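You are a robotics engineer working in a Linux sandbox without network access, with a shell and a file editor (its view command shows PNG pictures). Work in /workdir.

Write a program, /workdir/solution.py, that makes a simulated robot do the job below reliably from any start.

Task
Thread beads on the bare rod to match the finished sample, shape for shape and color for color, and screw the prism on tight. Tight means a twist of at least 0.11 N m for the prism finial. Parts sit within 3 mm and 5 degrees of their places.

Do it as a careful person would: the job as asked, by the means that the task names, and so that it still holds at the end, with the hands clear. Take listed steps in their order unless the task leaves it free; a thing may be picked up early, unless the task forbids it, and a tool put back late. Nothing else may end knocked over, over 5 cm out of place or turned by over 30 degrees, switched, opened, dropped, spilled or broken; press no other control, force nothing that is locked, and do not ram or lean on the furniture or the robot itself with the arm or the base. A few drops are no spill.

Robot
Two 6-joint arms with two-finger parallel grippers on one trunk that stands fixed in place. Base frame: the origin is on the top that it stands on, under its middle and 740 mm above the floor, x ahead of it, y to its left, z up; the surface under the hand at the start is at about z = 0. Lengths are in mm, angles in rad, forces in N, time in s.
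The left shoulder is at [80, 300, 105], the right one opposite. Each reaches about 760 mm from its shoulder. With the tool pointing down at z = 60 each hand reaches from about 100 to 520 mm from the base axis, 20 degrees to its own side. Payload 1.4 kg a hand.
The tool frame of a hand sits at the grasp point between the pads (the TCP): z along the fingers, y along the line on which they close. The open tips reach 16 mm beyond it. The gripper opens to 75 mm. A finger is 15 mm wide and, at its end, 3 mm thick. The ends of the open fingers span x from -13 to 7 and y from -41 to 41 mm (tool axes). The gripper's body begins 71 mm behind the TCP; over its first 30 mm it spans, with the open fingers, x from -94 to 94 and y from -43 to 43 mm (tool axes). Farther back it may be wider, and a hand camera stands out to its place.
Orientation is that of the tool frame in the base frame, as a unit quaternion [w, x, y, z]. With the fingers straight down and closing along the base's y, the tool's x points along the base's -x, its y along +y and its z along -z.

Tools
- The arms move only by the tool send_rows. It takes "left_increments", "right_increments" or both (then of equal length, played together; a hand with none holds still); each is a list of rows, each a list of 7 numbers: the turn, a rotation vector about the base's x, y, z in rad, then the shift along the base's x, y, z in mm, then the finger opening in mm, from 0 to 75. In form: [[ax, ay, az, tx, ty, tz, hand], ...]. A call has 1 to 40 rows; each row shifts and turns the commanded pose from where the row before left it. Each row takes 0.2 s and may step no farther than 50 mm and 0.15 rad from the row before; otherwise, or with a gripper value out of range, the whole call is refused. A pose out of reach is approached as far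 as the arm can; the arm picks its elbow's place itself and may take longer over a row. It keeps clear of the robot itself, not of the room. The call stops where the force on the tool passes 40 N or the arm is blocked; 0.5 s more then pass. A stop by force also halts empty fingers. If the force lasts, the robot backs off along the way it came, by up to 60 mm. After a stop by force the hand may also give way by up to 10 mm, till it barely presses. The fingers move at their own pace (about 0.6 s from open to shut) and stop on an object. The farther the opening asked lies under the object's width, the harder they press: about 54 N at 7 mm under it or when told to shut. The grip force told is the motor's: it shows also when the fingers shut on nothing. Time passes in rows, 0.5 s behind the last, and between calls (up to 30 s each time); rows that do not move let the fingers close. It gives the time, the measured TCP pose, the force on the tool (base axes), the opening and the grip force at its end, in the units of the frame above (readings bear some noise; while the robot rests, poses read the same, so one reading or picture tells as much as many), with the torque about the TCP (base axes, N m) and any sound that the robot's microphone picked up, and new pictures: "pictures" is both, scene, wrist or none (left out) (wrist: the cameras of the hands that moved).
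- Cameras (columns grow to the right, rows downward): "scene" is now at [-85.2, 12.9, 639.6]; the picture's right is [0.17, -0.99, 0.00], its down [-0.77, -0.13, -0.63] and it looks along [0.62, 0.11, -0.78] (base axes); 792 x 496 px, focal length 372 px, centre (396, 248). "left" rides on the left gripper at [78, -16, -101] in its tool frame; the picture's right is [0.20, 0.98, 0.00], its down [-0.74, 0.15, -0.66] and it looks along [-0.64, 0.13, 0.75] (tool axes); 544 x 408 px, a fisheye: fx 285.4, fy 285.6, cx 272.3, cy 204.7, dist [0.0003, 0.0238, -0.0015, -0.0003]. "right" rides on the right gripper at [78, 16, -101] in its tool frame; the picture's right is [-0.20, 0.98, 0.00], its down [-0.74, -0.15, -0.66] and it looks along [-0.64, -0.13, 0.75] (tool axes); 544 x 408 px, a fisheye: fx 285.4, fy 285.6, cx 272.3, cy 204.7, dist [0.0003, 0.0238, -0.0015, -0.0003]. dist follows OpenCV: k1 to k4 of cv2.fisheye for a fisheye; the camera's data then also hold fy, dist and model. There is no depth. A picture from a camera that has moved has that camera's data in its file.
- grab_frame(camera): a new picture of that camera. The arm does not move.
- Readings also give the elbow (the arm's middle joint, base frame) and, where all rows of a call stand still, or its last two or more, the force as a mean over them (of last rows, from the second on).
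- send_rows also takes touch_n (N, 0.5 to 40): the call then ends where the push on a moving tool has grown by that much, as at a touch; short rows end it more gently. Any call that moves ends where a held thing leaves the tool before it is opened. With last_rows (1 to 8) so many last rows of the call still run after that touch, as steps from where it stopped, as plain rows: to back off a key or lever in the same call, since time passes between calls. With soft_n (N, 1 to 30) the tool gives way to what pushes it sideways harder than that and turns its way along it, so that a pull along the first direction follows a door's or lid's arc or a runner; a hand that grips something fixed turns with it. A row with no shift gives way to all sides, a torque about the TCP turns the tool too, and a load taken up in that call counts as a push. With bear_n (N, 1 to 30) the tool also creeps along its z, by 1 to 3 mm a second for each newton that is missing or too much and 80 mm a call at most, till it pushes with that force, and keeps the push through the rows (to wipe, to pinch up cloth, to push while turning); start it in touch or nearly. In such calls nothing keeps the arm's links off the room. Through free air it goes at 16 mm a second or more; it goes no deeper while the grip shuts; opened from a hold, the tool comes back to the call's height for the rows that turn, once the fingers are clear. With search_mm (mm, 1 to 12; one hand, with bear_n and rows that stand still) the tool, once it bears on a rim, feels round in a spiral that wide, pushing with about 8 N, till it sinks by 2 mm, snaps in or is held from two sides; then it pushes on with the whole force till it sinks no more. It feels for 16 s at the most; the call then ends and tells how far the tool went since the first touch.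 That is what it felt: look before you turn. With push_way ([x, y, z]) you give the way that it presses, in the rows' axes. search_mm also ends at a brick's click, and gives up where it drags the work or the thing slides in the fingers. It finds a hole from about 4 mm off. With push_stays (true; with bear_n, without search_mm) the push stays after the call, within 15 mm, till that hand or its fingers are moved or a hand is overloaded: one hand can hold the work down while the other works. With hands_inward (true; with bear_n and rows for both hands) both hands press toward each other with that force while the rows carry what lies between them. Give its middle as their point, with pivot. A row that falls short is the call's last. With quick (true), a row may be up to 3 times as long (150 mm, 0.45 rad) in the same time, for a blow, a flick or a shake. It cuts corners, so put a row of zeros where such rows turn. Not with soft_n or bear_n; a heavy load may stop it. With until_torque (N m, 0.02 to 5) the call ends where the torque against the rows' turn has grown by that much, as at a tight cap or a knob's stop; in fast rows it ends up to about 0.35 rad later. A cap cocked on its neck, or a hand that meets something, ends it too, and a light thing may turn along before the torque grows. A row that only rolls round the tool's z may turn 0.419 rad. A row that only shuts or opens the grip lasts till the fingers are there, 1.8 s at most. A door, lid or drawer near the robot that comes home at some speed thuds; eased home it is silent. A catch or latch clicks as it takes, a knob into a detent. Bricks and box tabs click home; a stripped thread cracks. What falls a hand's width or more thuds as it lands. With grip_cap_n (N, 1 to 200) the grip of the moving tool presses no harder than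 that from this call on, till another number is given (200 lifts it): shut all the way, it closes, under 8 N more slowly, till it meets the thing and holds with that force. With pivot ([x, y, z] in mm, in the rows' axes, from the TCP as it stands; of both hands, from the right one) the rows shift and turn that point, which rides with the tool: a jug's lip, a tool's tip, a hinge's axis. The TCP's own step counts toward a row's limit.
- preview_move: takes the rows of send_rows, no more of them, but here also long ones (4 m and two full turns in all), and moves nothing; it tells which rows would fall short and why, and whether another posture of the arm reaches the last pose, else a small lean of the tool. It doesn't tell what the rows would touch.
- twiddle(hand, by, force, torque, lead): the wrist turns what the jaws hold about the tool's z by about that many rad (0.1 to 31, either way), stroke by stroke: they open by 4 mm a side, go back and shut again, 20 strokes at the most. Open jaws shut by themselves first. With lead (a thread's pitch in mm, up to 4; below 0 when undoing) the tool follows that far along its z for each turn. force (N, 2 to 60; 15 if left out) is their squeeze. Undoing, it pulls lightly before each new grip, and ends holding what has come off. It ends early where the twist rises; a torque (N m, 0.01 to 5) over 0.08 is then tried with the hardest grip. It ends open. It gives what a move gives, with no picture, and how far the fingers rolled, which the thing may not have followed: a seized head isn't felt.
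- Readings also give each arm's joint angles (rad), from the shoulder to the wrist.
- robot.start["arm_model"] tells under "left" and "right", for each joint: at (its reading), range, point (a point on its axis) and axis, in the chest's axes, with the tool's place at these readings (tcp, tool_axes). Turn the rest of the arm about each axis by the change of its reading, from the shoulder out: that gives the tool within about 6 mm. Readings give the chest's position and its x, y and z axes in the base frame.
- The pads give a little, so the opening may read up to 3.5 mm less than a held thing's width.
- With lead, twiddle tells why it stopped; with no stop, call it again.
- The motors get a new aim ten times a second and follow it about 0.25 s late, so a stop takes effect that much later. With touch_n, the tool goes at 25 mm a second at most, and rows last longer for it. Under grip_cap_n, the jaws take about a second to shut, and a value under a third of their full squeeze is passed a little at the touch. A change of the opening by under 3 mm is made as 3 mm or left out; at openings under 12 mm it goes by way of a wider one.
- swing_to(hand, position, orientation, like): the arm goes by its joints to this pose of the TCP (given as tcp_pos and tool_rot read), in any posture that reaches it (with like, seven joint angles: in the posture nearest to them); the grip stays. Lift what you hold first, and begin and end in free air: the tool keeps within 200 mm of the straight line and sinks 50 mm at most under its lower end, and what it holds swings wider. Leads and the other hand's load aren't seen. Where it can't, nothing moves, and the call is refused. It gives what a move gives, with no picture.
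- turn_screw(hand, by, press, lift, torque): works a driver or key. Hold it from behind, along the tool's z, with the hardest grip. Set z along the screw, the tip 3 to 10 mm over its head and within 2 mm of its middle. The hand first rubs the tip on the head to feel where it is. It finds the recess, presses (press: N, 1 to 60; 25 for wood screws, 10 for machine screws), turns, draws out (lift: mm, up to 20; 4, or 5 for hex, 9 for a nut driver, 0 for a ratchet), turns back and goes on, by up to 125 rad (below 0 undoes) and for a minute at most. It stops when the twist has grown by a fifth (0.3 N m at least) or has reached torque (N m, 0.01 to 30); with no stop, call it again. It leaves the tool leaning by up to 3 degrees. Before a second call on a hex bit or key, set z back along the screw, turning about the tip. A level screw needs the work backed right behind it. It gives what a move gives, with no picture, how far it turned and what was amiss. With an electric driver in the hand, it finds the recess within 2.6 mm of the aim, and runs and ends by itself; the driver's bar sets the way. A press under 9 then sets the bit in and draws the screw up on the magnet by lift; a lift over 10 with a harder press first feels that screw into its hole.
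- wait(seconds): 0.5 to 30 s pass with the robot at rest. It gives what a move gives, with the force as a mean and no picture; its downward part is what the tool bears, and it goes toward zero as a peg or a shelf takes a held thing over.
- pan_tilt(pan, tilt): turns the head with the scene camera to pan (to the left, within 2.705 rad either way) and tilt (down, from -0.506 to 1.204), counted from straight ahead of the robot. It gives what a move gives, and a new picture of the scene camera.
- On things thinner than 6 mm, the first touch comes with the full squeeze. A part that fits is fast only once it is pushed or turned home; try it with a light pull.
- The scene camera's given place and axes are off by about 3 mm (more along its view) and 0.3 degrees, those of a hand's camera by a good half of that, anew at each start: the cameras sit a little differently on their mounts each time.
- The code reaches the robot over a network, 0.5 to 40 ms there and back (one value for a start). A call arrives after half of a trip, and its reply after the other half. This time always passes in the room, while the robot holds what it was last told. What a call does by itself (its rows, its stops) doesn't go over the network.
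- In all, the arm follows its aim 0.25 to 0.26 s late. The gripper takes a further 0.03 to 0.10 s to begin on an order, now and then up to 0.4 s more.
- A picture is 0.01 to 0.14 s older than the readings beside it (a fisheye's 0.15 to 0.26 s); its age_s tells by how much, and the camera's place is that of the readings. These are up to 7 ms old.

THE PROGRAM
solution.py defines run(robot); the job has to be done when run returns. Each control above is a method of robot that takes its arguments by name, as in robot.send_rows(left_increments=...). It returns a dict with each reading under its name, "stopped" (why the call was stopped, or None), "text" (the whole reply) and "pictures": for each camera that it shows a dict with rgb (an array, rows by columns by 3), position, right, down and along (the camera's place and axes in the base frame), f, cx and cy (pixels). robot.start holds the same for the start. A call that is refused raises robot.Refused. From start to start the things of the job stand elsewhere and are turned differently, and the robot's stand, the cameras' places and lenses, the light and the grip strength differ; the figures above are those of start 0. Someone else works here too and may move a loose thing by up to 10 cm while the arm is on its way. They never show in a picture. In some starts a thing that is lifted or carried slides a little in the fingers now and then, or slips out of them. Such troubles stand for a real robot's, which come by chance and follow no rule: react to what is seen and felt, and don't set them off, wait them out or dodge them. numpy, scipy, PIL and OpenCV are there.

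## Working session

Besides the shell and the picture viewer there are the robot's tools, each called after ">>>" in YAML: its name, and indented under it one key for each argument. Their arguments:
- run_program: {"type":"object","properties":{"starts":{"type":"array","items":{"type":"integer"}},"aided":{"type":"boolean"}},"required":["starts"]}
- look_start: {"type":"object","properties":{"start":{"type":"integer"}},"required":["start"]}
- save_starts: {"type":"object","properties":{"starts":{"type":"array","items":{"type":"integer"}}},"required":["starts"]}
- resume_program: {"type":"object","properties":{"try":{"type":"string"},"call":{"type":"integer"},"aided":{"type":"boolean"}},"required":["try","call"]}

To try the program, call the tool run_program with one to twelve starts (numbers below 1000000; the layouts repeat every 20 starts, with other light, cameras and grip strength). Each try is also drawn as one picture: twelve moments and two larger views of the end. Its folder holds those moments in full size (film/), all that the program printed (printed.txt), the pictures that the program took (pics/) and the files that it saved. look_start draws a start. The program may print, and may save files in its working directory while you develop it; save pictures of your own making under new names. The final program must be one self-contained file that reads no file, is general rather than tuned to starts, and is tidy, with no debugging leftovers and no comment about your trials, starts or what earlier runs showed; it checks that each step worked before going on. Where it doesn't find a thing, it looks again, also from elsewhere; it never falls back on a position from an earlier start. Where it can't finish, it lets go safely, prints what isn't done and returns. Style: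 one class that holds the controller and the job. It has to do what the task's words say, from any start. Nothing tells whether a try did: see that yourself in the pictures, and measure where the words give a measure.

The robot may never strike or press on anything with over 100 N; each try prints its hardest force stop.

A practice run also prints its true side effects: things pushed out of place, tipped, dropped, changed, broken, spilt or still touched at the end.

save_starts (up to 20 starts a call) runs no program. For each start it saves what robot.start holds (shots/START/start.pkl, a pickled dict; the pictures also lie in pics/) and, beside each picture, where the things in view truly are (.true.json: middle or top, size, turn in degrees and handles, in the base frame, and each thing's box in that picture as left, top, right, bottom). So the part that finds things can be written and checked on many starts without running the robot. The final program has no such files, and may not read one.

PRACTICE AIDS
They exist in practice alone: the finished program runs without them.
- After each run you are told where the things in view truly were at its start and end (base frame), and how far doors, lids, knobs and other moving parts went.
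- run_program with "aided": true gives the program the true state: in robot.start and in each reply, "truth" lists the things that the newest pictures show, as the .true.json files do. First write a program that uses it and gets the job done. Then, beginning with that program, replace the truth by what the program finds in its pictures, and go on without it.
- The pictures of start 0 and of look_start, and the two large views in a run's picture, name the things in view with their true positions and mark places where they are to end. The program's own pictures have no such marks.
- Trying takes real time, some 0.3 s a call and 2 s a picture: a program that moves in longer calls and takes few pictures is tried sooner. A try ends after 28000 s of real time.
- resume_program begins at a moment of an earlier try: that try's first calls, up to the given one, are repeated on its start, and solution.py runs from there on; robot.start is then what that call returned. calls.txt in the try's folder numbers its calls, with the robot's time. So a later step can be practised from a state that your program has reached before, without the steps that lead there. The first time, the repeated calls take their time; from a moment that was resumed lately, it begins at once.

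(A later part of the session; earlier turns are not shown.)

View /workdir/tmp/a.png

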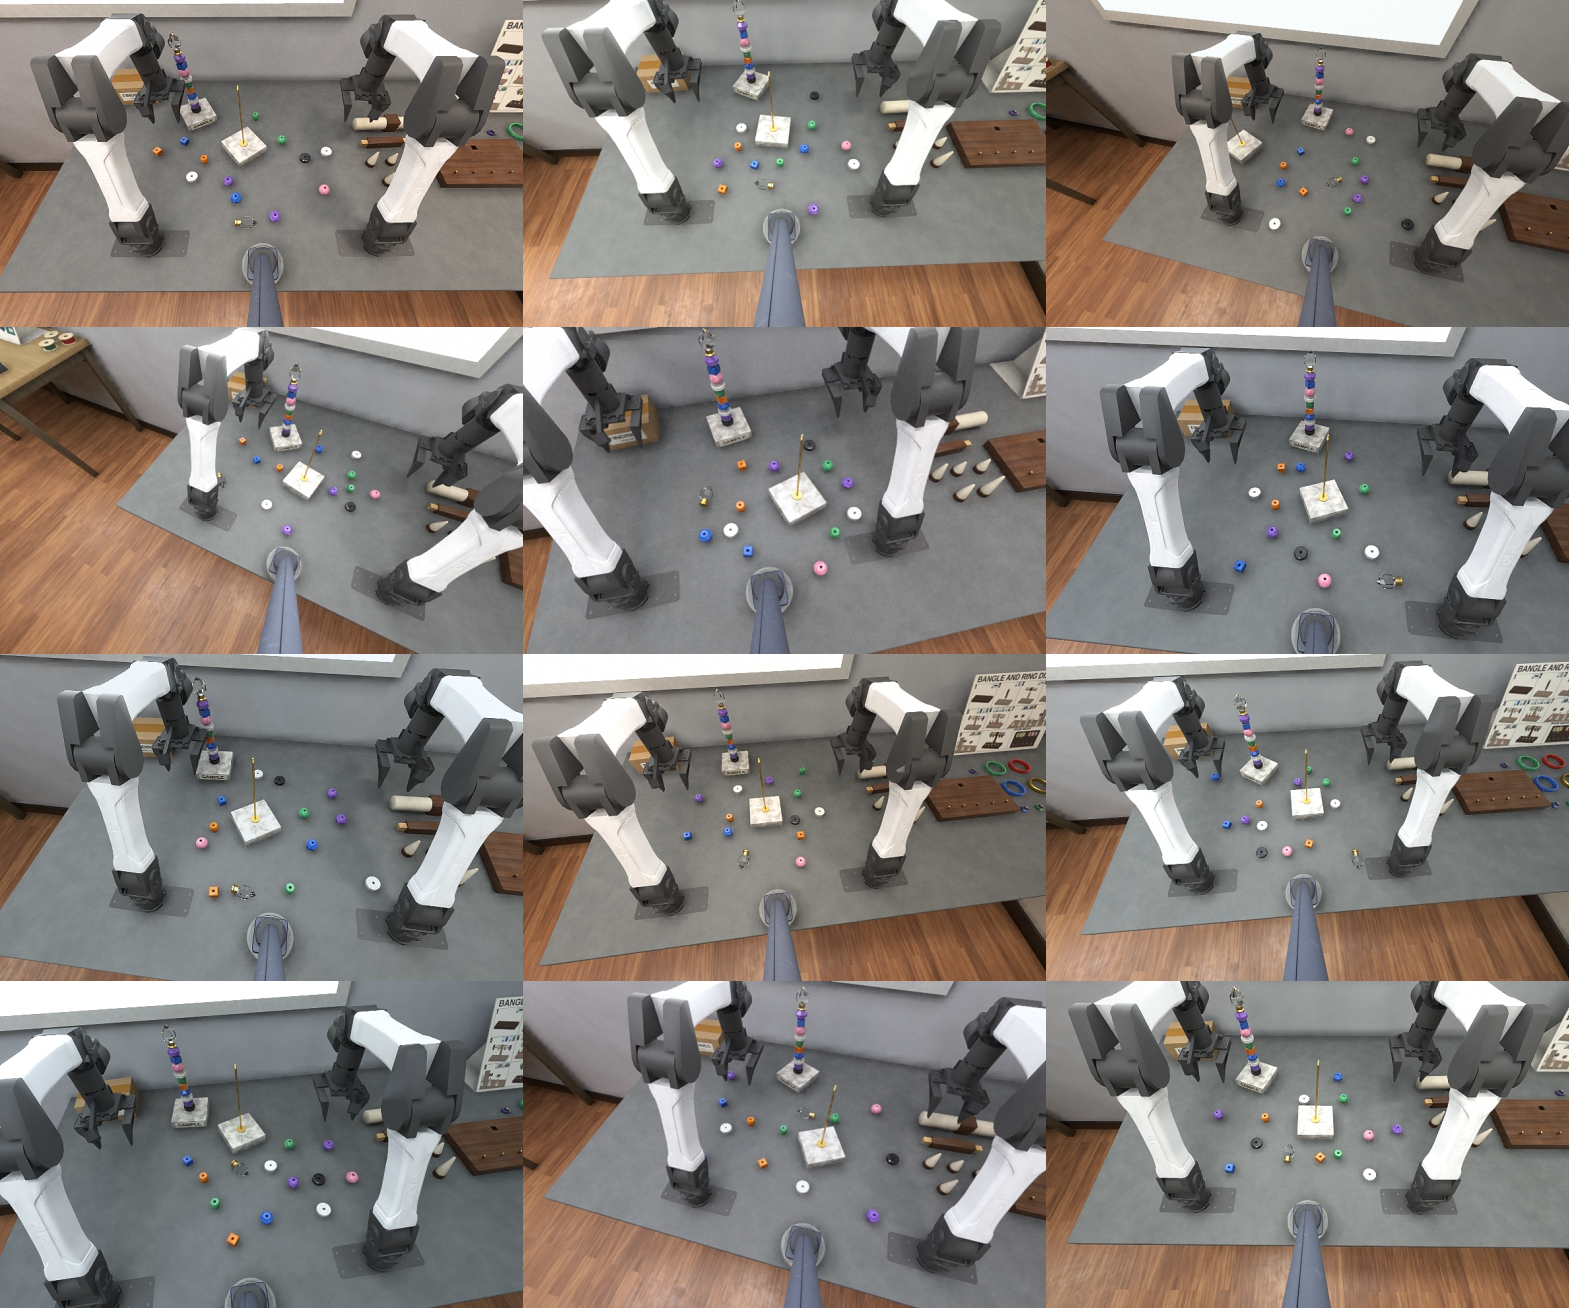

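View /workdir/tmp/b.png

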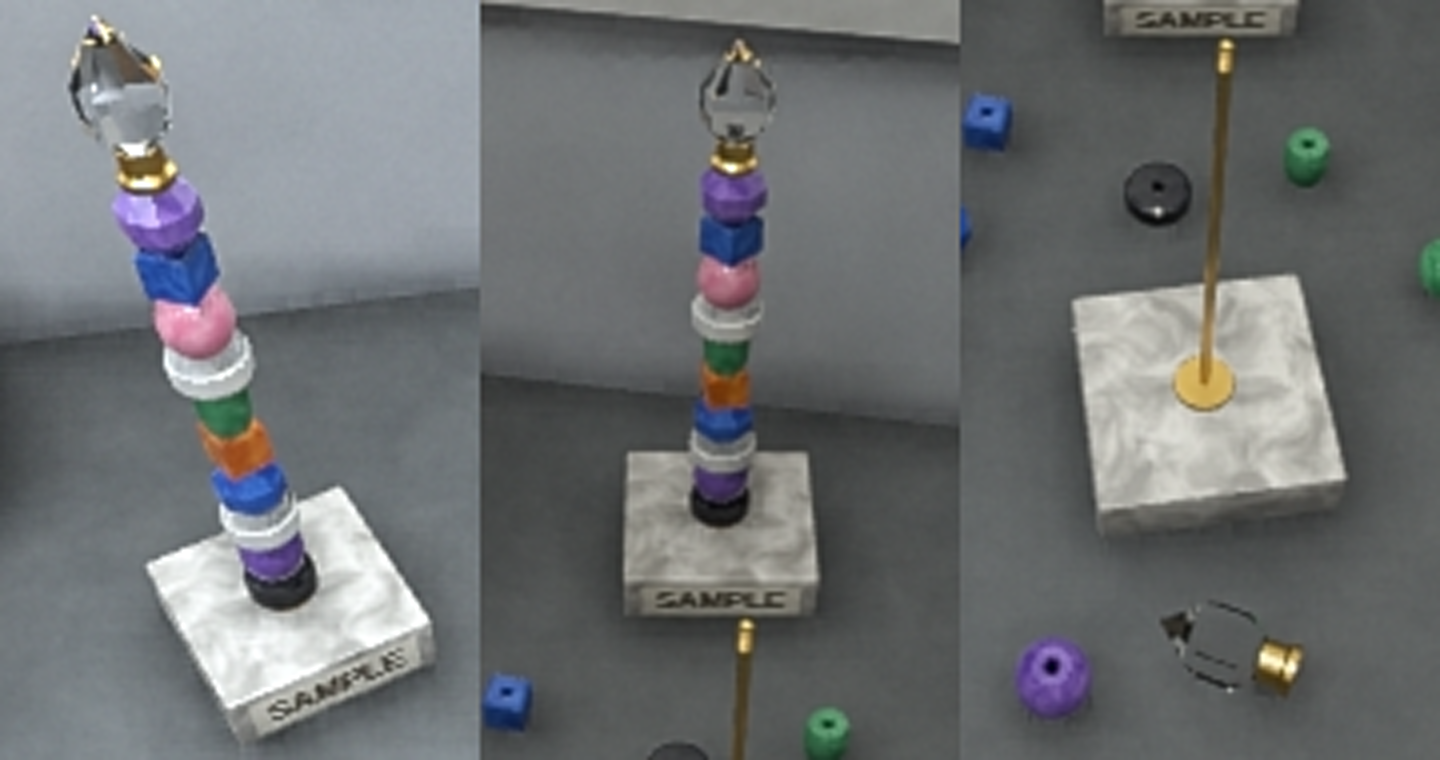

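```bash
cd /workdir; mkdir -p dev; cat > dev/kin.py <<'E'
import numpy as np
from scipy.spatial.transform import Rotation as Rot
def rv(v): return Rot.from_rotvec(v).as_matrix()
def logm(R): return Rot.from_matrix(R).as_rotvec()
def quat(q): return Rot.from_quat([q[1],q[2],q[3],q[0]]).as_matrix()
def axrot(a,t):
    K=np.array([[0,-a[2],a[1]],[a[2],0,-a[0]],[-a[1],a[0],0]])
    return np.eye(3)+np.sin(t)*K+(1-np.cos(t))*K@K
IDX=[0,1,3,4,5,6]
DOWN=np.diag([-1.,1,-1])
def pose(az,phi): return axrot([0,0,1],az)@axrot([0,1,0],-phi)@DOWN
class Chain:
    def __init__(s,start,side):
        m=start['arm_model'][side]; c=np.array(start['chest position'])
        s.q0=np.array(m['at'])[IDX]; s.lim=np.array(m['range'])[IDX]
        s.pt=np.array(m['point'])[IDX]+c; a=np.array(m['axis'])[IDX]; s.ax=a/np.linalg.norm(a,axis=1)[:,None]
        s.p0=np.array(m['tcp'])+c; u,_,v=np.linalg.svd(np.array(m['tool_axes']).T); s.R0=u@v
    def fk(s,q,full=False):
        R=np.eye(3);t=np.zeros(3);P=[];A=[]
        for i in range(6):
            P.append(R@s.pt[i]+t);A.append(R@s.ax[i])
            R=R@axrot(s.ax[i],q[i]-s.q0[i]); t=P[-1]-R@s.pt[i]
        if full: return R@s.p0+t,R@s.R0,np.array(P),np.array(A)
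        return R@s.p0+t,R@s.R0
    def ik(s,p,R,q=None,margin=0.0):
        q=(s.q0 if q is None else q).copy()
        for it in range(80):
            pp,RR,P,A=s.fk(q,True)
            e=np.r_[p-pp,200*logm(R@RR.T)]
            if np.abs(e).max()<.02: break
            J=np.vstack([np.cross(A,pp-P).T,200*A.T])
            dq=np.linalg.solve(J.T@J+50*np.eye(6),J.T@e)
            dq*=min(1,.4/np.abs(dq).max())
            q=np.clip(q+dq,s.lim[:,0]+margin,s.lim[:,1]-margin)
        return q,np.linalg.norm(e)
E
python3 - <<'E'
import sys;sys.path.insert(0,'/workdir/dev')
from kin import *
import pickle
np.set_printoptions(precision=3,suppress=True,linewidth=150)
d=pickle.load(open('/workdir/shots/0/start.pkl','rb'))
for side in ['left','right']:
    c=Chain(d,side); print(c.R0,quat(d[side+'_tool_rot']))
c=Chain(d,'left')
for z in [12,290]:
  for phi in [0,10,20,25,30,35,45,60,90]:
    print(z,phi,[r for r in range(100,760,20) if c.ik(np.array([60+r,300,z]),pose(0,np.radians(phi)))[1]<1])
E
```

```text
[[-1.    -0.001 -0.014]
 [-0.001  1.    -0.006]
 [ 0.015 -0.006 -1.   ]] [[-1.    -0.    -0.014]
 [ 0.     1.    -0.004]
 [ 0.014 -0.004 -1.   ]]
[[-1.    -0.002 -0.025]
 [-0.002  1.     0.005]
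 [ 0.024  0.005 -1.   ]] [[-1.    -0.002 -0.024]
 [-0.002  1.     0.006]
 [ 0.024  0.006 -1.   ]]
12 0 [100, 120, 140, 160, 180, 200, 220, 240, 260, 280, 300, 320, 340, 360, 380, 400, 420, 440, 460]
12 10 [100, 120, 140, 160, 180, 200, 220, 240, 260, 280, 300, 320, 340, 360, 380, 400, 420, 440, 460, 480, 500]
12 20 [100, 120, 140, 160, 180, 200, 220, 240, 260, 280, 300, 320, 340, 360, 380, 400, 420, 440, 460, 480, 500, 520, 540]
12 25 [100, 120, 140, 160, 180, 200, 220, 240, 260, 280, 300, 320, 340, 360, 380, 400, 420, 440, 460, 480, 500, 520, 540, 560]
12 30 [100, 120, 140, 160, 180, 200, 220, 240, 260, 280, 300, 320, 340, 360, 380, 400, 420, 440, 460, 480, 500, 520, 540, 560, 580, 600]
12 35 [100, 120, 140, 160, 180, 200, 220, 240, 260, 280, 300, 320, 340, 360, 380, 400, 420, 440, 460, 480, 500, 520, 540, 560, 580, 600, 620]
12 45 [140, 160, 180, 200, 220, 240, 260, 280, 300, 320, 340, 360, 380, 400, 420, 440, 460, 480, 500, 520, 540, 560, 580, 600, 620, 640, 660]
12 60 [260, 280, 300, 320, 340, 360, 380, 400, 420, 440, 460, 480, 500, 520, 540, 560, 580, 600, 620, 640, 660, 680, 700]
12 90 [520, 540, 560, 580, 600, 620, 640, 660, 680, 700, 720, 740]
290 0 []
290 10 []
290 20 []
290 25 []
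290 30 [200, 220, 240, 260, 280, 300, 320, 340, 360, 380]
290 35 [160, 180, 200, 220, 240, 260, 280, 300, 320, 340, 360, 380, 400, 420]
290 45 [100, 120, 140, 160, 180, 200, 220, 240, 260, 280, 300, 320, 340, 360, 380, 400, 420, 440, 460, 480, 500]
290 60 [100, 120, 140, 160, 180, 200, 220, 240, 260, 280, 300, 320, 340, 360, 380, 400, 420, 440, 460, 480, 500, 520, 540, 560, 580]
290 90 [120, 140, 160, 180, 200, 220, 240, 260, 280, 300, 320, 340, 360, 380, 400, 420, 440, 460, 480, 500, 520, 540, 560, 580, 600, 620, 640, 660, 680, 700, 720]
```

>>> look_start:
  start: 4

```text
t: 0.0
left_tcp_pos: [397.2, 296.9, 117.1]
left_tool_rot: [-0.007, -0.001, 1.0, -0.002]
left_force: [0.3, -0.1, 0.9]
left_wrist_torque: [0.03, -0.01, 0.0]
left_gripper_width: 74.9
left_grasp_force: 0.1
left_joint angles: [0.007, 0.44, 0.0, 1.319, 1.395, 1.567, 0.007]
left_elbow: [192.0, 299.0, 344.0]
right_tcp_pos: [396.6, -296.2, 121.3]
right_tool_rot: [-0.013, 0.0, 1.0, 0.003]
right_force: [-0.4, 0.0, 0.0]
right_wrist_torque: [0.01, -0.01, 0.02]
right_gripper_width: 74.9
right_grasp_force: 0.1
right_joint angles: [0.007, 0.452, 0.0, 1.286, 1.428, 1.566, 0.007]
right_elbow: [195.1, -298.9, 341.9]
chest position: [-0.1, -0.0, 104.9]
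chest axes: [[1.0, 0.0, 0.0], [0.0, 1.0, 0.0], [0.0, 0.0, 1.0]]
head pan, tilt: [-0.349, 1.051]
pictures: runs/002_start4/pics/000_scene.png, runs/002_start4/pics/000_right.png, runs/002_start4/pics/000_left.png
```

View /workdir/runs/002_start4/pics/000_scene.png

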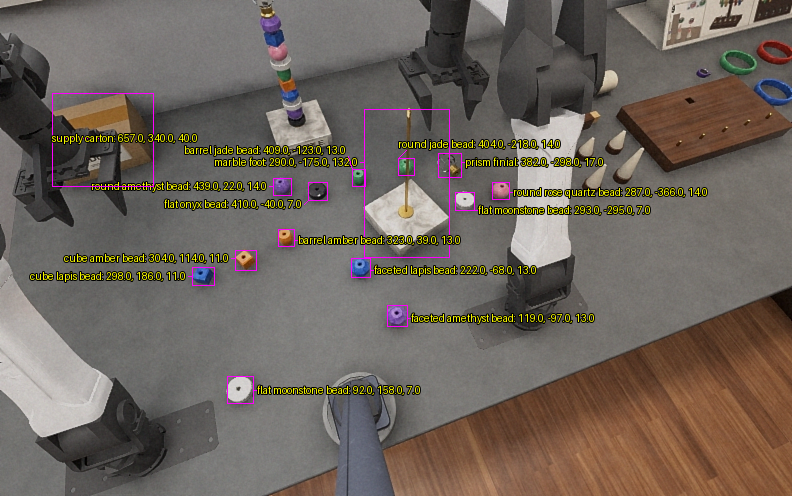

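```bash
cd /workdir; cat > dev/exp_base.py <<'E'
import pickle,os,sys,time
np.set_printoptions(precision=2,suppress=True,linewidth=170)
class X:
    def __init__(s,robot):
        s.r=robot; s.st=robot.start; s.log=[]; s.rec('start',{},s.st)
        s.cmd={h:s.meas(h) for h in ('left','right')}
        s.truth={}
        s.upd(s.st)
    def upd(s,o):
        if o.get('truth'):
            t=o['truth']; s.tr=t
    def rec(s,n,k,o):
        s.log.append((n,k,{a:(b if a!='pictures' else {c:{x:y for x,y in p.items() if x!='rgb'} for c,p in b.items()}) for a,b in o.items()}))
        pickle.dump(s.log,open('log.pkl','wb'))
    def call(s,n,**k):
        o=getattr(s.r,n)(**k); s.rec(n,k,o); s.upd(o)
        if 'left_tcp_pos' in o: s.st=o
        return o
    def meas(s,h): return np.array(s.st[h+'_tcp_pos']),quat(s.st[h+'_tool_rot'])
    def move(s,h,p,R,w,step=30,rstep=.12,tail=0,**k):
        p0,R0=s.cmd[h]; p=np.array(p,float); d=p-p0; r=logm(R@R0.T)
        n=int(max(1,np.ceil(np.linalg.norm(d)/step),np.ceil(np.linalg.norm(r)/rstep)))
        rows=[[*map(float,r/n),*map(float,d/n),w]]*n+[[0,0,0,0,0,0,w]]*tail
        o=s.call('send_rows',**{h+'_increments':rows},**k)
        s.cmd[h]=(p,R); pm,Rm=s.meas(h)
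        print(len(s.log)-1,h,'t',o['t'],'cmd',p,'err',pm-p,np.degrees(logm(Rm@R.T)),'F',o[h+'_force'],'w',o[h+'_gripper_width'],o[h+'_grasp_force'],o['stopped'])
        return o
E
cat > dev/e1.py <<'E'
def run(robot):
    x=X(robot); print(os.getcwd(),os.path.exists('/workdir/dev/kin.py'),[m for m in dir(robot) if m[0]!='_'])
    print(str(robot.start.get('truth'))[:500])
    b=np.array([313,325,11.]); az=np.arctan2(25,253); R=pose(az,np.radians(40))
    o=x.move('left',b+[0,0,110],R,75,pictures='both'); print(o['text']); print(o.keys())
    x.move('left',b+[0,0,110],R,75)
    x.move('left',b+[0,0,110],R,75)
    for d in [(1,0,0),(0,1,0),(0,0,1)]:
        for k in [1,2,3,4,5,6,4,2,0,-2,-4,-6,0]:
            x.move('left',b+[0,0,110]+k*np.array(d),R,75)
    x.move('left',b+[0,0,50],R,50,pictures='wrist')
    x.move('left',b+[0,0,25],R,50)
    x.move('left',b+[0,0,15],R,50)
    x.move('left',b+[0,0,10],R,50)
    x.move('left',b+[0,0,5],R,50,pictures='both')
    x.move('left',b+[0,0,110],R,0,pictures='wrist')
    x.move('left',[300,150,290],pose(-.6,np.radians(45)),0,pictures='both')
    x.move('right',[300,-60,200],pose(1.2,np.radians(52)),75,pictures='both')
    o=x.call('preview_move',left_increments=[[0,0.7,0,0,0,0,0]]); print(o)
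    o=x.call('grab_frame',camera='left'); print(o['text'],o.keys())
E
cat > dev/mk.sh <<'E'
#!/bin/sh
cd /workdir/dev; cat "$@" > ../solution.py
E
chmod +x dev/mk.sh; dev/mk.sh kin.py exp_base.py e1.py
```

```text
(no output)
```

>>> run_program:
  starts: [0]
  aided: true

```text
start 0: the program ran to its end; ended at 43 s after 52 calls; force stops 0; side effects: stone bead is still touched; picture: runs/003_start0/film.png
truly, at the start (base frame, mm): marble foot middle [257.0, 44.0, 132.0], turned -72.0 degrees; flat onyx bead middle [380.0, 85.0, 7.0], turned 124.0 degrees; round amethyst bead middle [120.0, 86.0, 14.0], turned 9.0 degrees; flat moonstone bead middle [227.0, -191.0, 7.0], turned 5.0 degrees; faceted lapis bead middle [334.0, 191.0, 13.0], turned -133.0 degrees; cube amber bead middle [313.0, 325.0, 11.0], turned -66.0 degrees; barrel jade bead middle [412.0, 11.0, 13.0], turned -16.0 degrees; flat moonstone bead middle [362.0, 396.0, 7.0], turned -143.0 degrees; round rose quartz bead middle [305.0, -187.0, 14.0], turned 129.0 degrees; cube lapis bead middle [409.0, 184.0, 11.0], turned 44.0 degrees; faceted amethyst bead middle [474.0, -91.0, 13.0], turned -76.0 degrees; prism finial middle [144.0, 17.0, 17.0], turned -102.0 degrees; square post middle [342.0, -420.0, 14.0], turned 4.0 degrees; medium ring cone middle [262.0, -355.0, 34.0], turned -90.0 degrees; bangle bar middle [422.0, -460.0, 23.0], turned -88.0 degrees; barrel amber bead middle [273.0, 189.0, 13.0], turned -53.0 degrees
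truly, at the end (base frame, mm): marble foot middle [257.0, 44.0, 132.0], turned -72.0 degrees; flat onyx bead middle [380.0, 85.0, 7.0], turned 124.0 degrees; round amethyst bead middle [120.0, 86.0, 14.0], turned 9.0 degrees; flat moonstone bead middle [227.0, -191.0, 7.0], turned 5.0 degrees; faceted lapis bead middle [334.0, 191.0, 13.0], turned -133.0 degrees; cube amber bead middle [295.0, 160.0, 277.0], turned -81.0 degrees; barrel jade bead middle [412.0, 11.0, 13.0], turned -16.0 degrees; flat moonstone bead middle [362.0, 396.0, 7.0], turned -143.0 degrees; round rose quartz bead middle [305.0, -187.0, 14.0], turned 129.0 degrees; cube lapis bead middle [409.0, 184.0, 11.0], turned 44.0 degrees; faceted amethyst bead middle [474.0, -91.0, 13.0], turned -76.0 degrees; prism finial middle [144.0, 17.0, 17.0], turned -102.0 degrees; round jade bead middle [354.0, -68.0, 14.0], turned -154.0 degrees; barrel amber bead middle [273.0, 189.0, 13.0], turned -53.0 degrees; finished sample middle [553.0, 89.0, 158.0], turned -80.0 degrees; medium ring cone middle [262.0, -355.0, 34.0], turned -90.0 degrees
e reaches the last pose from here; it does with the tool turned by [-0.105, -0.209, 0.087] rad about the base axes)', 'truth': [{'name': 'marble foot', 'centre': [257.0, 44.0, 132.0], 'size': [110.0, 110.0, 264.0], 'yaw': -72.0, 'tilt': 0, 'foot_top_z': [0.0, 264.0]}, {'name': 'flat onyx bead', 'centre': [380.0, 85.0, 7.0], 'size': [37.0, 37.0, 14.0], 'yaw': 124.0, 'tilt': 0, 'foot_top_z': [0.0, 14.0]}, {'name': 'round amethyst bead', 'centre': [120.0, 86.0, 14.0], 'size': [33.0, 33.0, 28.0], 'yaw': 9.0, 'tilt': 0, 'foot_top_z': [0.0, 28.0]}, {'name': 'flat moonstone bead', 'centre': [227.0, -191.0, 7.0], 'size': [37.0, 37.0, 14.0], 'yaw': 5.0, 'tilt': 0, 'foot_top_z':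 [0.0, 14.0]}, {'name': 'faceted lapis bead', 'centre': [334.0, 191.0, 13.0], 'size': [33.0, 33.0, 26.0], 'yaw': -133.0, 'tilt': 0, 'foot_top_z': [0.0, 26.0]}, {'name': 'cube amber bead', 'centre': [295.0, 160.0, 277.0], 'size': [31.0, 31.0, 22.0], 'yaw': -81.0, 'tilt': 5, 'foot_top_z': [264.0, 289.0]}, {'name': 'barrel jade bead', 'centre': [412.0, 11.0, 13.0], 'size': [26.0, 26.0, 26.0], 'yaw': -16.0, 'tilt': 0, 'foot_top_z': [0.0, 26.0]}, {'name': 'flat moonstone bead', 'centre': [362.0, 396.0, 7.0], 'size': [37.0, 37.0, 14.0], 'yaw': -143.0, 'tilt': 0, 'foot_top_z': [0.0, 14.0]}, {'name': 'round rose quartz bead', 'centre': [305.0, -187.0, 14.0], 'size': [33.0, 33.0, 28.0], 'yaw': 129.0, 'tilt': 0, 'foot_top_z': [0.0, 28.0]}, {'name': 'cube lapis bead', 'centre': [409.0, 184.0, 11.0], 'size': [31.0, 31.0, 22.0], 'yaw': 44.0, 'tilt': 0, 'foot_top_z': [0.0, 22.0]}, {'name': 'faceted amethyst bead', 'centre': [474.0, -91.0, 13.0], 'size': [33.0, 33.0, 26.0], 'yaw': -76.0, 'tilt': 0, 'foot_top_z': [0.0, 26.0]}, {'name': 'prism finial', 'centre': [144.0, 17.0, 17.0], 'size': [34.0, 34.0, 60.0], 'yaw': -102.0, 'tilt': 90, 'foot_top_z': [0.0, 34.0]}, {'name': 'round jade bead', 'centre': [354.0, -68.0, 14.0], 'size': [33.0, 33.0, 28.0], 'yaw': -154.0, 'tilt': 0, 'foot_top_z': [0.0, 28.0]}, {'name': 'barrel amber bead', 'centre': [273.0, 189.0, 13.0], 'size': [26.0, 26.0, 26.0], 'yaw': -53.0, 'tilt': 0, 'foot_top_z': [0.0, 26.0]}, {'name': 'finished sample', 'centre': [553.0, 89.0, 158.0], 'size': [110.0, 110.0, 316.0], 'yaw': -80.0, 'tilt': 0, 'foot_top_z': [0.0, 316.0]}, {'name': 'medium ring cone', 'centre': [262.0, -355.0, 34.0], 'size': [30.0, 31.0, 68.0], 'yaw': -90.0, 'tilt': 0, 'foot_top_z': [0.0, 68.0]}], 'pictures': {}}
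taken dict_keys(['stopped', 'text', 'taken', 'truth', 'pictures'])
```

```bash
cd /workdir/runs/003_start0; ls . pics film; cut -c1-220 printed.txt; head -5 calls.txt | cut -c1-300
```

```text
.:
calls.txt
film
film.png
log.pkl
pics
printed.txt
solution.py

film:
00_0s.png
01_2s.png
02_7s.png
03_12s.png
04_17s.png
05_22s.png
06_28s.png
07_33s.png
08_36s.png
09_40s.png
10_43s.png
11_43s.png

pics:
000_left.json
000_left.png
000_right.json
000_right.png
000_scene.json
000_scene.png
001_left.json
001_left.png
001_scene.json
001_scene.png
048_left.json
048_left.png
053_left.json
053_left.png
053_scene.json
053_scene.png
054_left.json
054_left.png
055_left.json
055_left.png
055_scene.json
055_scene.png
056_right.json
056_right.png
056_scene.json
056_scene.png
058_left.json
058_left.png
/workdir/runs/003_start0 True ['Refused', 'start']
[{'name': 'marble foot', 'centre': [257.0, 44.0, 132.0], 'size': [110.0, 110.0, 264.0], 'yaw': -72.0, 'tilt': 0, 'foot_top_z': [0.0, 264.0]}, {'name': 'flat onyx bead', 'centre': [380.0, 85.0, 7.0], 'size': [37.0, 37.0, 
1 left t 1.8 cmd [313. 325. 121.] err [ 0.  -2.5  1. ] [ 0.01  0.45 -0.02] F [0.8, -0.2, 0.5] w 75.0 0.0 None
t: 1.8
left_tcp_pos: [313.0, 322.5, 122.0]
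left_tool_rot: [0.338, -0.046, 0.94, 0.017]
left_force: [0.8, -0.2, 0.5]
left_wrist_torque: [-0.01, 0.0, -0.03]
left_gripper_width: 75.0
left_grasp_force: 0.0
left_joint angles: [-0.086, -0.548, 0.0, 2.339, 0.66, 1.578, 0.009]
left_elbow: [-57.1, 289.9, 330.2]
right_tcp_pos: [397.3, -296.3, 121.4]
right_tool_rot: [-0.012, -0.002, 1.0, 0.003]
right_force: [-0.2, -0.3, 0.1]
right_wrist_torque: [0.05, 0.03, -0.03]
right_gripper_width: 75.0
right_grasp_force: 0.0
right_joint angles: [0.009, 0.452, 0.0, 1.288, 1.426, 1.566, 0.005]
right_elbow: [195.0, -298.9, 341.8]
left joints allow a turn about the tool's z of: [2.269, -2.094]
chest position: [0.1, 0.0, 105.0]
chest axes: [[1.0, 0.0, 0.0], [0.0, 1.0, 0.0], [0.0, 0.0, 1.0]]
head pan, tilt: [0.171, 0.892]
dict_keys(['stopped', 'text', 't', 'left_tcp_pos', 'left_tool_rot', 'left_force', 'left_wrist_torque', 'left_gripper_width', 'left_grasp_force', 'left_joint angles', 'left_elbow', 'right_tcp_pos', 'right_tool_rot', 'righ
2 left t 2.5 cmd [313. 325. 121.] err [-0.2 -2.5  1.1] [ 0.01  0.45 -0.02] F [0.6, -0.2, 0.7] w 75.0 0.0 None
3 left t 3.2 cmd [313. 325. 121.] err [-0.2 -2.5  1.1] [ 0.01  0.45 -0.02] F [0.4, 0.3, 0.2] w 75.0 0.1 None
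4 left t 4.0 cmd [314. 325. 121.] err [-0.4 -1.7  0.7] [-0.02  0.19  0.09] F [0.2, -0.2, 0.4] w 75.0 0.1 None
5 left t 4.7 cmd [315. 325. 121.] err [-0.4 -0.9  0.8] [-0.01 -0.03  0.08] F [0.0, -0.3, 0.4] w 75.0 0.0 None
6 left t 5.5 cmd [316. 325. 121.] err [-1.  -0.8  0.4] [-0.01 -0.03  0.08] F [0.1, -0.1, 0.1] w 75.0 0.0 None
7 left t 6.2 cmd [317. 325. 121.] err [-1.  -1.1 -0.5] [-0.02  0.19  0.09] F [0.2, 0.7, -1.5] w 75.0 0.0 None
8 left t 6.9 cmd [318. 325. 121.] err [-1.4 -1.  -1. ] [-0.03  0.3   0.09] F [0.2, 0.2, 0.1] w 75.0 0.1 None
9 left t 7.7 cmd [319. 325. 121.] err [-2.   0.2 -2.3] [0.03 0.55 0.23] F [-0.8, -0.3, -0.4] w 75.0 0.1 None
10 left t 8.4 cmd [317. 325. 121.] err [-0.1  0.3 -1.2] [0.04 0.3  0.24] F [0.1, -1.0, -0.9] w 75.0 0.1 None
11 left t 9.1 cmd [315. 325. 121.] err [ 1.6 -0.3  0. ] [ 0.1  -0.02  0.12] F [0.5, -0.3, -1.2] w 75.0 0.1 None
12 left t 9.9 cmd [313. 325. 121.] err [ 2.5 -0.2  0.5] [ 0.07 -0.28  0.23] F [0.6, -0.2, 1.0] w 75.0 0.0 None
13 left t 10.6 cmd [311. 325. 121.] err [2.1 0.3 0.4] [ 0.07 -0.17  0.23] F [0.6, 0.1, -0.7] w 75.0 0.1 None
14 left t 11.4 cmd [309. 325. 121.] err [1.7 0.  0.9] [ 0.07 -0.28  0.23] F [-0.2, -0.1, 0.9] w 75.0 0.0 None
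15 left t 12.1 cmd [307. 325. 121.] err [ 1.6 -0.2  1.5] [ 0.07 -0.28  0.23] F [0.8, -1.2, 0.1] w 75.0 0.1 None
16 left t 12.8 cmd [313. 325. 121.] err [-2.4 -0.8 -3.2] [ 0.01  0.45 -0.02] F [-0.1, 0.4, 0.0] w 75.0 0.1 None
17 left t 13.6 cmd [313. 326. 121.] err [-1.7 -0.6 -2.4] [0.07 0.45 0.12] F [-0.2, -1.0, -0.9] w 75.0 0.0 None
18 left t 14.3 cmd [313. 327. 121.] err [-1.9 -0.6 -2.5] [0.04 0.45 0.23] F [-0.8, -0.8, -0.4] w 75.0 0.0 None
19 left t 15.0 cmd [313. 328. 121.] err [-2.  -0.6 -2.5] [0.04 0.45 0.23] F [0.2, -0.6, 0.5] w 75.0 0.0 None
20 left t 15.8 cmd [313. 329. 121.] err [-1.8 -0.4 -1.9] [0.04 0.45 0.23] F [-0.2, 0.5, -0.3] w 75.0 0.0 None
21 left t 16.5 cmd [313. 330. 121.] err [-1.8 -0.3 -2. ] [0.04 0.45 0.23] F [-0.6, 0.2, -0.7] w 75.0 0.0 None
22 left t 17.2 cmd [313. 331. 121.] err [-1.8 -1.3 -2. ] [0.04 0.45 0.23] F [0.2, 0.1, -0.8] w 75.0 0.1 None
23 left t 18.0 cmd [313. 329. 121.] err [-1.6 -0.3 -1.9] [ 0.01  0.45 -0.02] F [0.0, -0.5, -0.7] w 75.0 0.0 None
24 left t 18.7 cmd [313. 327. 121.] err [-1.5 -0.2 -2. ] [-0.06  0.44 -0.17] F [-0.6, 0.1, 0.4] w 75.0 0.1 None
25 left t 19.4 cmd [313. 325. 121.] err [-1.4  0.2 -2.3] [-0.06  0.44 -0.17] F [-0.3, 1.0, -0.2] w 75.0 0.0 None
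26 left t 20.2 cmd [313. 323. 121.] err [-1.2  0.4 -2.1] [-0.17  0.44 -0.21] F [-0.2, 0.0, 0.2] w 75.0 0.1 None
27 left t 20.9 cmd [313. 321. 121.] err [-1.1  0.3 -2.1] [-0.06  0.44 -0.17] F [-0.4, 0.1, -0.8] w 75.0 0.0 None
28 left t 21.7 cmd [313. 319. 121.] err [-0.7 -0.5 -2.1] [-0.06  0.44 -0.17] F [-1.0, 0.0, -0.9] w 75.0 0.1 None
29 left t 22.4 cmd [313. 325. 121.] err [-1.3 -0.7 -1.9] [0.07 0.45 0.12] F [-0.3, -0.1, 0.5] w 75.0 0.0 None
30 left t 23.1 cmd [313. 325. 122.] err [-0.6 -0.4 -2.1] [0.04 0.3  0.24] F [0.2, 0.1, -0.9] w 75.0 0.0 None
31 left t 23.9 cmd [313. 325. 123.] err [-0.1  0.8 -1.5] [0.05 0.09 0.23] F [0.0, -0.1, 0.0] w 75.0 0.0 None
32 left t 24.6 cmd [313. 325. 124.] err [-0.5  0.8 -2.7] [0.05 0.19 0.23] F [-0.7, 0.4, -0.7] w 75.0 0.1 None
33 left t 25.3 cmd [313. 325. 125.] err [-0.8  0.9 -2.4] [0.04 0.3  0.24] F [-0.4, 0.3, -1.2] w 75.0 0.1 None
34 left t 26.1 cmd [313. 325. 126.] err [-0.1  0.7 -1.8] [0.05 0.09 0.23] F [-0.1, 0.0, -0.5] w 75.0 0.1 None
35 left t 26.8 cmd [313. 325. 127.] err [-0.3  0.6 -1.6] [0.05 0.09 0.23] F [-0.1, -0.6, 0.0] w 75.0 0.0 None
36 left t 27.6 cmd [313. 325. 125.] err [-0.2  0.   0.5] [0.09 0.09 0.12] F [0.4, 0.7, 0.2] w 75.0 0.0 None
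37 left t 28.3 cmd [313. 325. 123.] err [ 0.  -0.2  1.6] [0.09 0.09 0.12] F [0.2, 0.8, 0.0] w 75.0 0.0 None
38 left t 29.0 cmd [313. 325. 121.] err [-0.1  0.   1.1] [0.09 0.09 0.12] F [0.4, -0.5, 0.8] w 75.0 0.0 None
39 left t 29.8 cmd [313. 325. 119.] err [-0.3 -0.1  0.7] [0.09 0.09 0.12] F [-1.0, 0.0, 1.1] w 75.0 0.1 None
40 left t 30.5 cmd [313. 325. 117.] err [-0.5  0.4  0.7] [0.05 0.19 0.23] F [0.0, 0.7, -0.2] w 75.0 0.1 None
41 left t 31.2 cmd [313. 325. 115.] err [-0.3 -0.2  0.4] [0.09 0.09 0.12] F [0.3, 0.3, 1.1] w 75.0 0.2 None
42 left t 32.0 cmd [313. 325. 121.] err [-0.8 -0.2 -3. ] [0.08 0.3  0.13] F [-0.4, -0.2, -0.5] w 75.0 0.0 None
43 left t 32.9 cmd [313. 325.  61.] err [1.4 0.3 0.2] [ 0.12 -0.42  0.13] F [0.1, 0.1, 0.3] w 50.0 0.0 None
44 left t 33.7 cmd [313. 325.  36.] err [0.5 0.9 1.3] [ 0.06 -0.06  0.24] F [0.6, -0.6, 0.6] w 50.0 0.0 None
45 left t 34.4 cmd [313. 325.  26.] err [0.7 0.1 1.4] [0.09 0.09 0.12] F [-0.2, 0.7, -0.4] w 50.0 0.1 None
46 left t 35.1 cmd [313. 325.  21.] err [ 1.3 -0.1  1.4] [0.09 0.09 0.12] F [-0.2, -0.7, -0.3] w 50.0 0.0 None
47 left t 35.9 cmd [313. 325.  16.] err [ 1.  -0.1  5.6] [ 0.21 -0.05  0.17] F [-5.4, -1.3, 8.4] w 49.8 0.1 None
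48 left t 37.2 cmd [313. 325. 121.] err [-2.   0.8 -3.5] [-0.17  0.29  0.16] F [-0.5, 0.2, -1.3] w 20.9 54.0 None
49 left t 39.6 cmd [300. 150. 290.] err [1.4 2.5 0.1] [-0.3  -0.05  0.4 ] F [-0.7, 0.6, -0.4] w 20.9 54.2 None
50 right t 42.8 cmd [300. -60. 200.] err [-0.3 -1.6 -1.4] [-0.19  0.22 -0.71] F [1.2, 1.3, 1.1] w 75.0 0.0 None
{'stopped': None, 'text': 'left hand would fall short: row 1 (row 1: joint 4 at its end (1 is at the shoulder); short by 2.0 mm and 0.314 rad; no clear posture reaches the last pose from here; it does with the tool turne
taken dict_keys(['stopped', 'text', 'taken', 'truth', 'pictures'])
1 1.8 s send_rows
2 2.5 s send_rows
3 3.2 s send_rows
4 4.0 s send_rows
5 4.7 s send_rows
```

View /workdir/runs/003_start0/film.png

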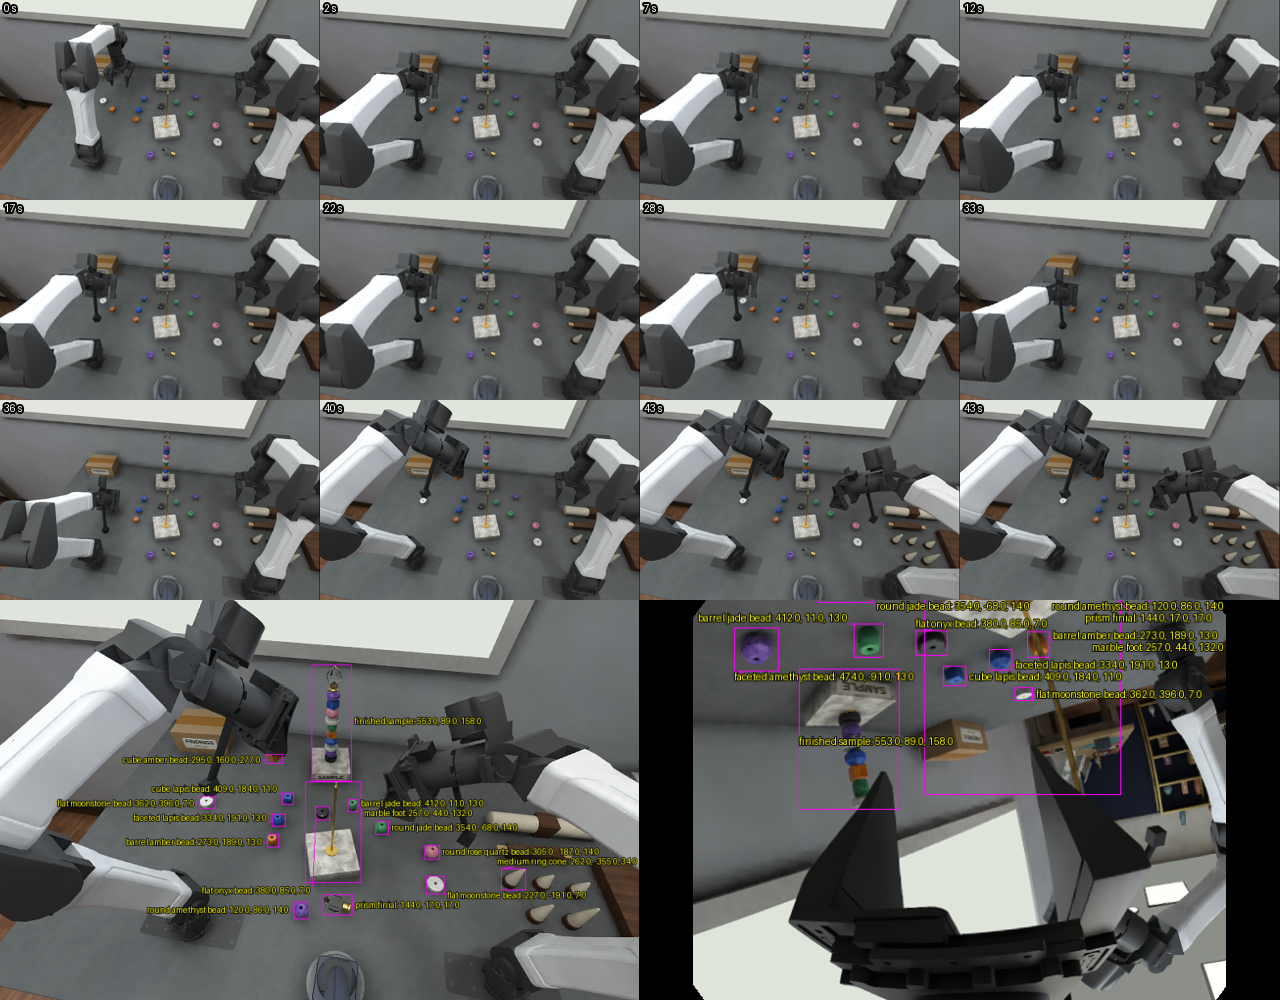

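```bash
cd /workdir; cat > dev/mont.py <<'E'
import sys,cv2,numpy as np,os
# usage: mont.py out cols scale files...
out,cols,sc=sys.argv[1],int(sys.argv[2]),float(sys.argv[3])
ims=[]
for f in sys.argv[4:]:
    crop=None
    if '@' in f: f,c=f.split('@'); crop=[int(v) for v in c.split(',')]
    im=cv2.imread(f)
    if crop: im=im[crop[1]:crop[3],crop[0]:crop[2]]
    im=cv2.resize(im,None,fx=sc,fy=sc,interpolation=cv2.INTER_CUBIC if sc>1 else cv2.INTER_AREA)
    cv2.putText(im,os.path.basename(f)[:-4],(3,14),0,.5,(0,255,255),1); ims.append(im)
H=max(i.shape[0] for i in ims);W=max(i.shape[1] for i in ims)
rows=(len(ims)+cols-1)//cols; M=np.zeros((rows*H,cols*W,3),np.uint8)
for k,im in enumerate(ims): M[k//cols*H:k//cols*H+im.shape[0],k%cols*W:k%cols*W+im.shape[1]]=im
cv2.imwrite(out,M)
E
cd runs/003_start0/pics; python3 /workdir/dev/mont.py /workdir/tmp/a.png 3 1 001_left.png 048_left.png 053_left.png 054_left.png 055_left.png 056_right.png;  python3 /workdir/dev/mont.py /workdir/tmp/b.png 2 2.5 055_scene.png@150,0,450,280 056_scene.png@420,100,720,380
```

```text
(no output)
```

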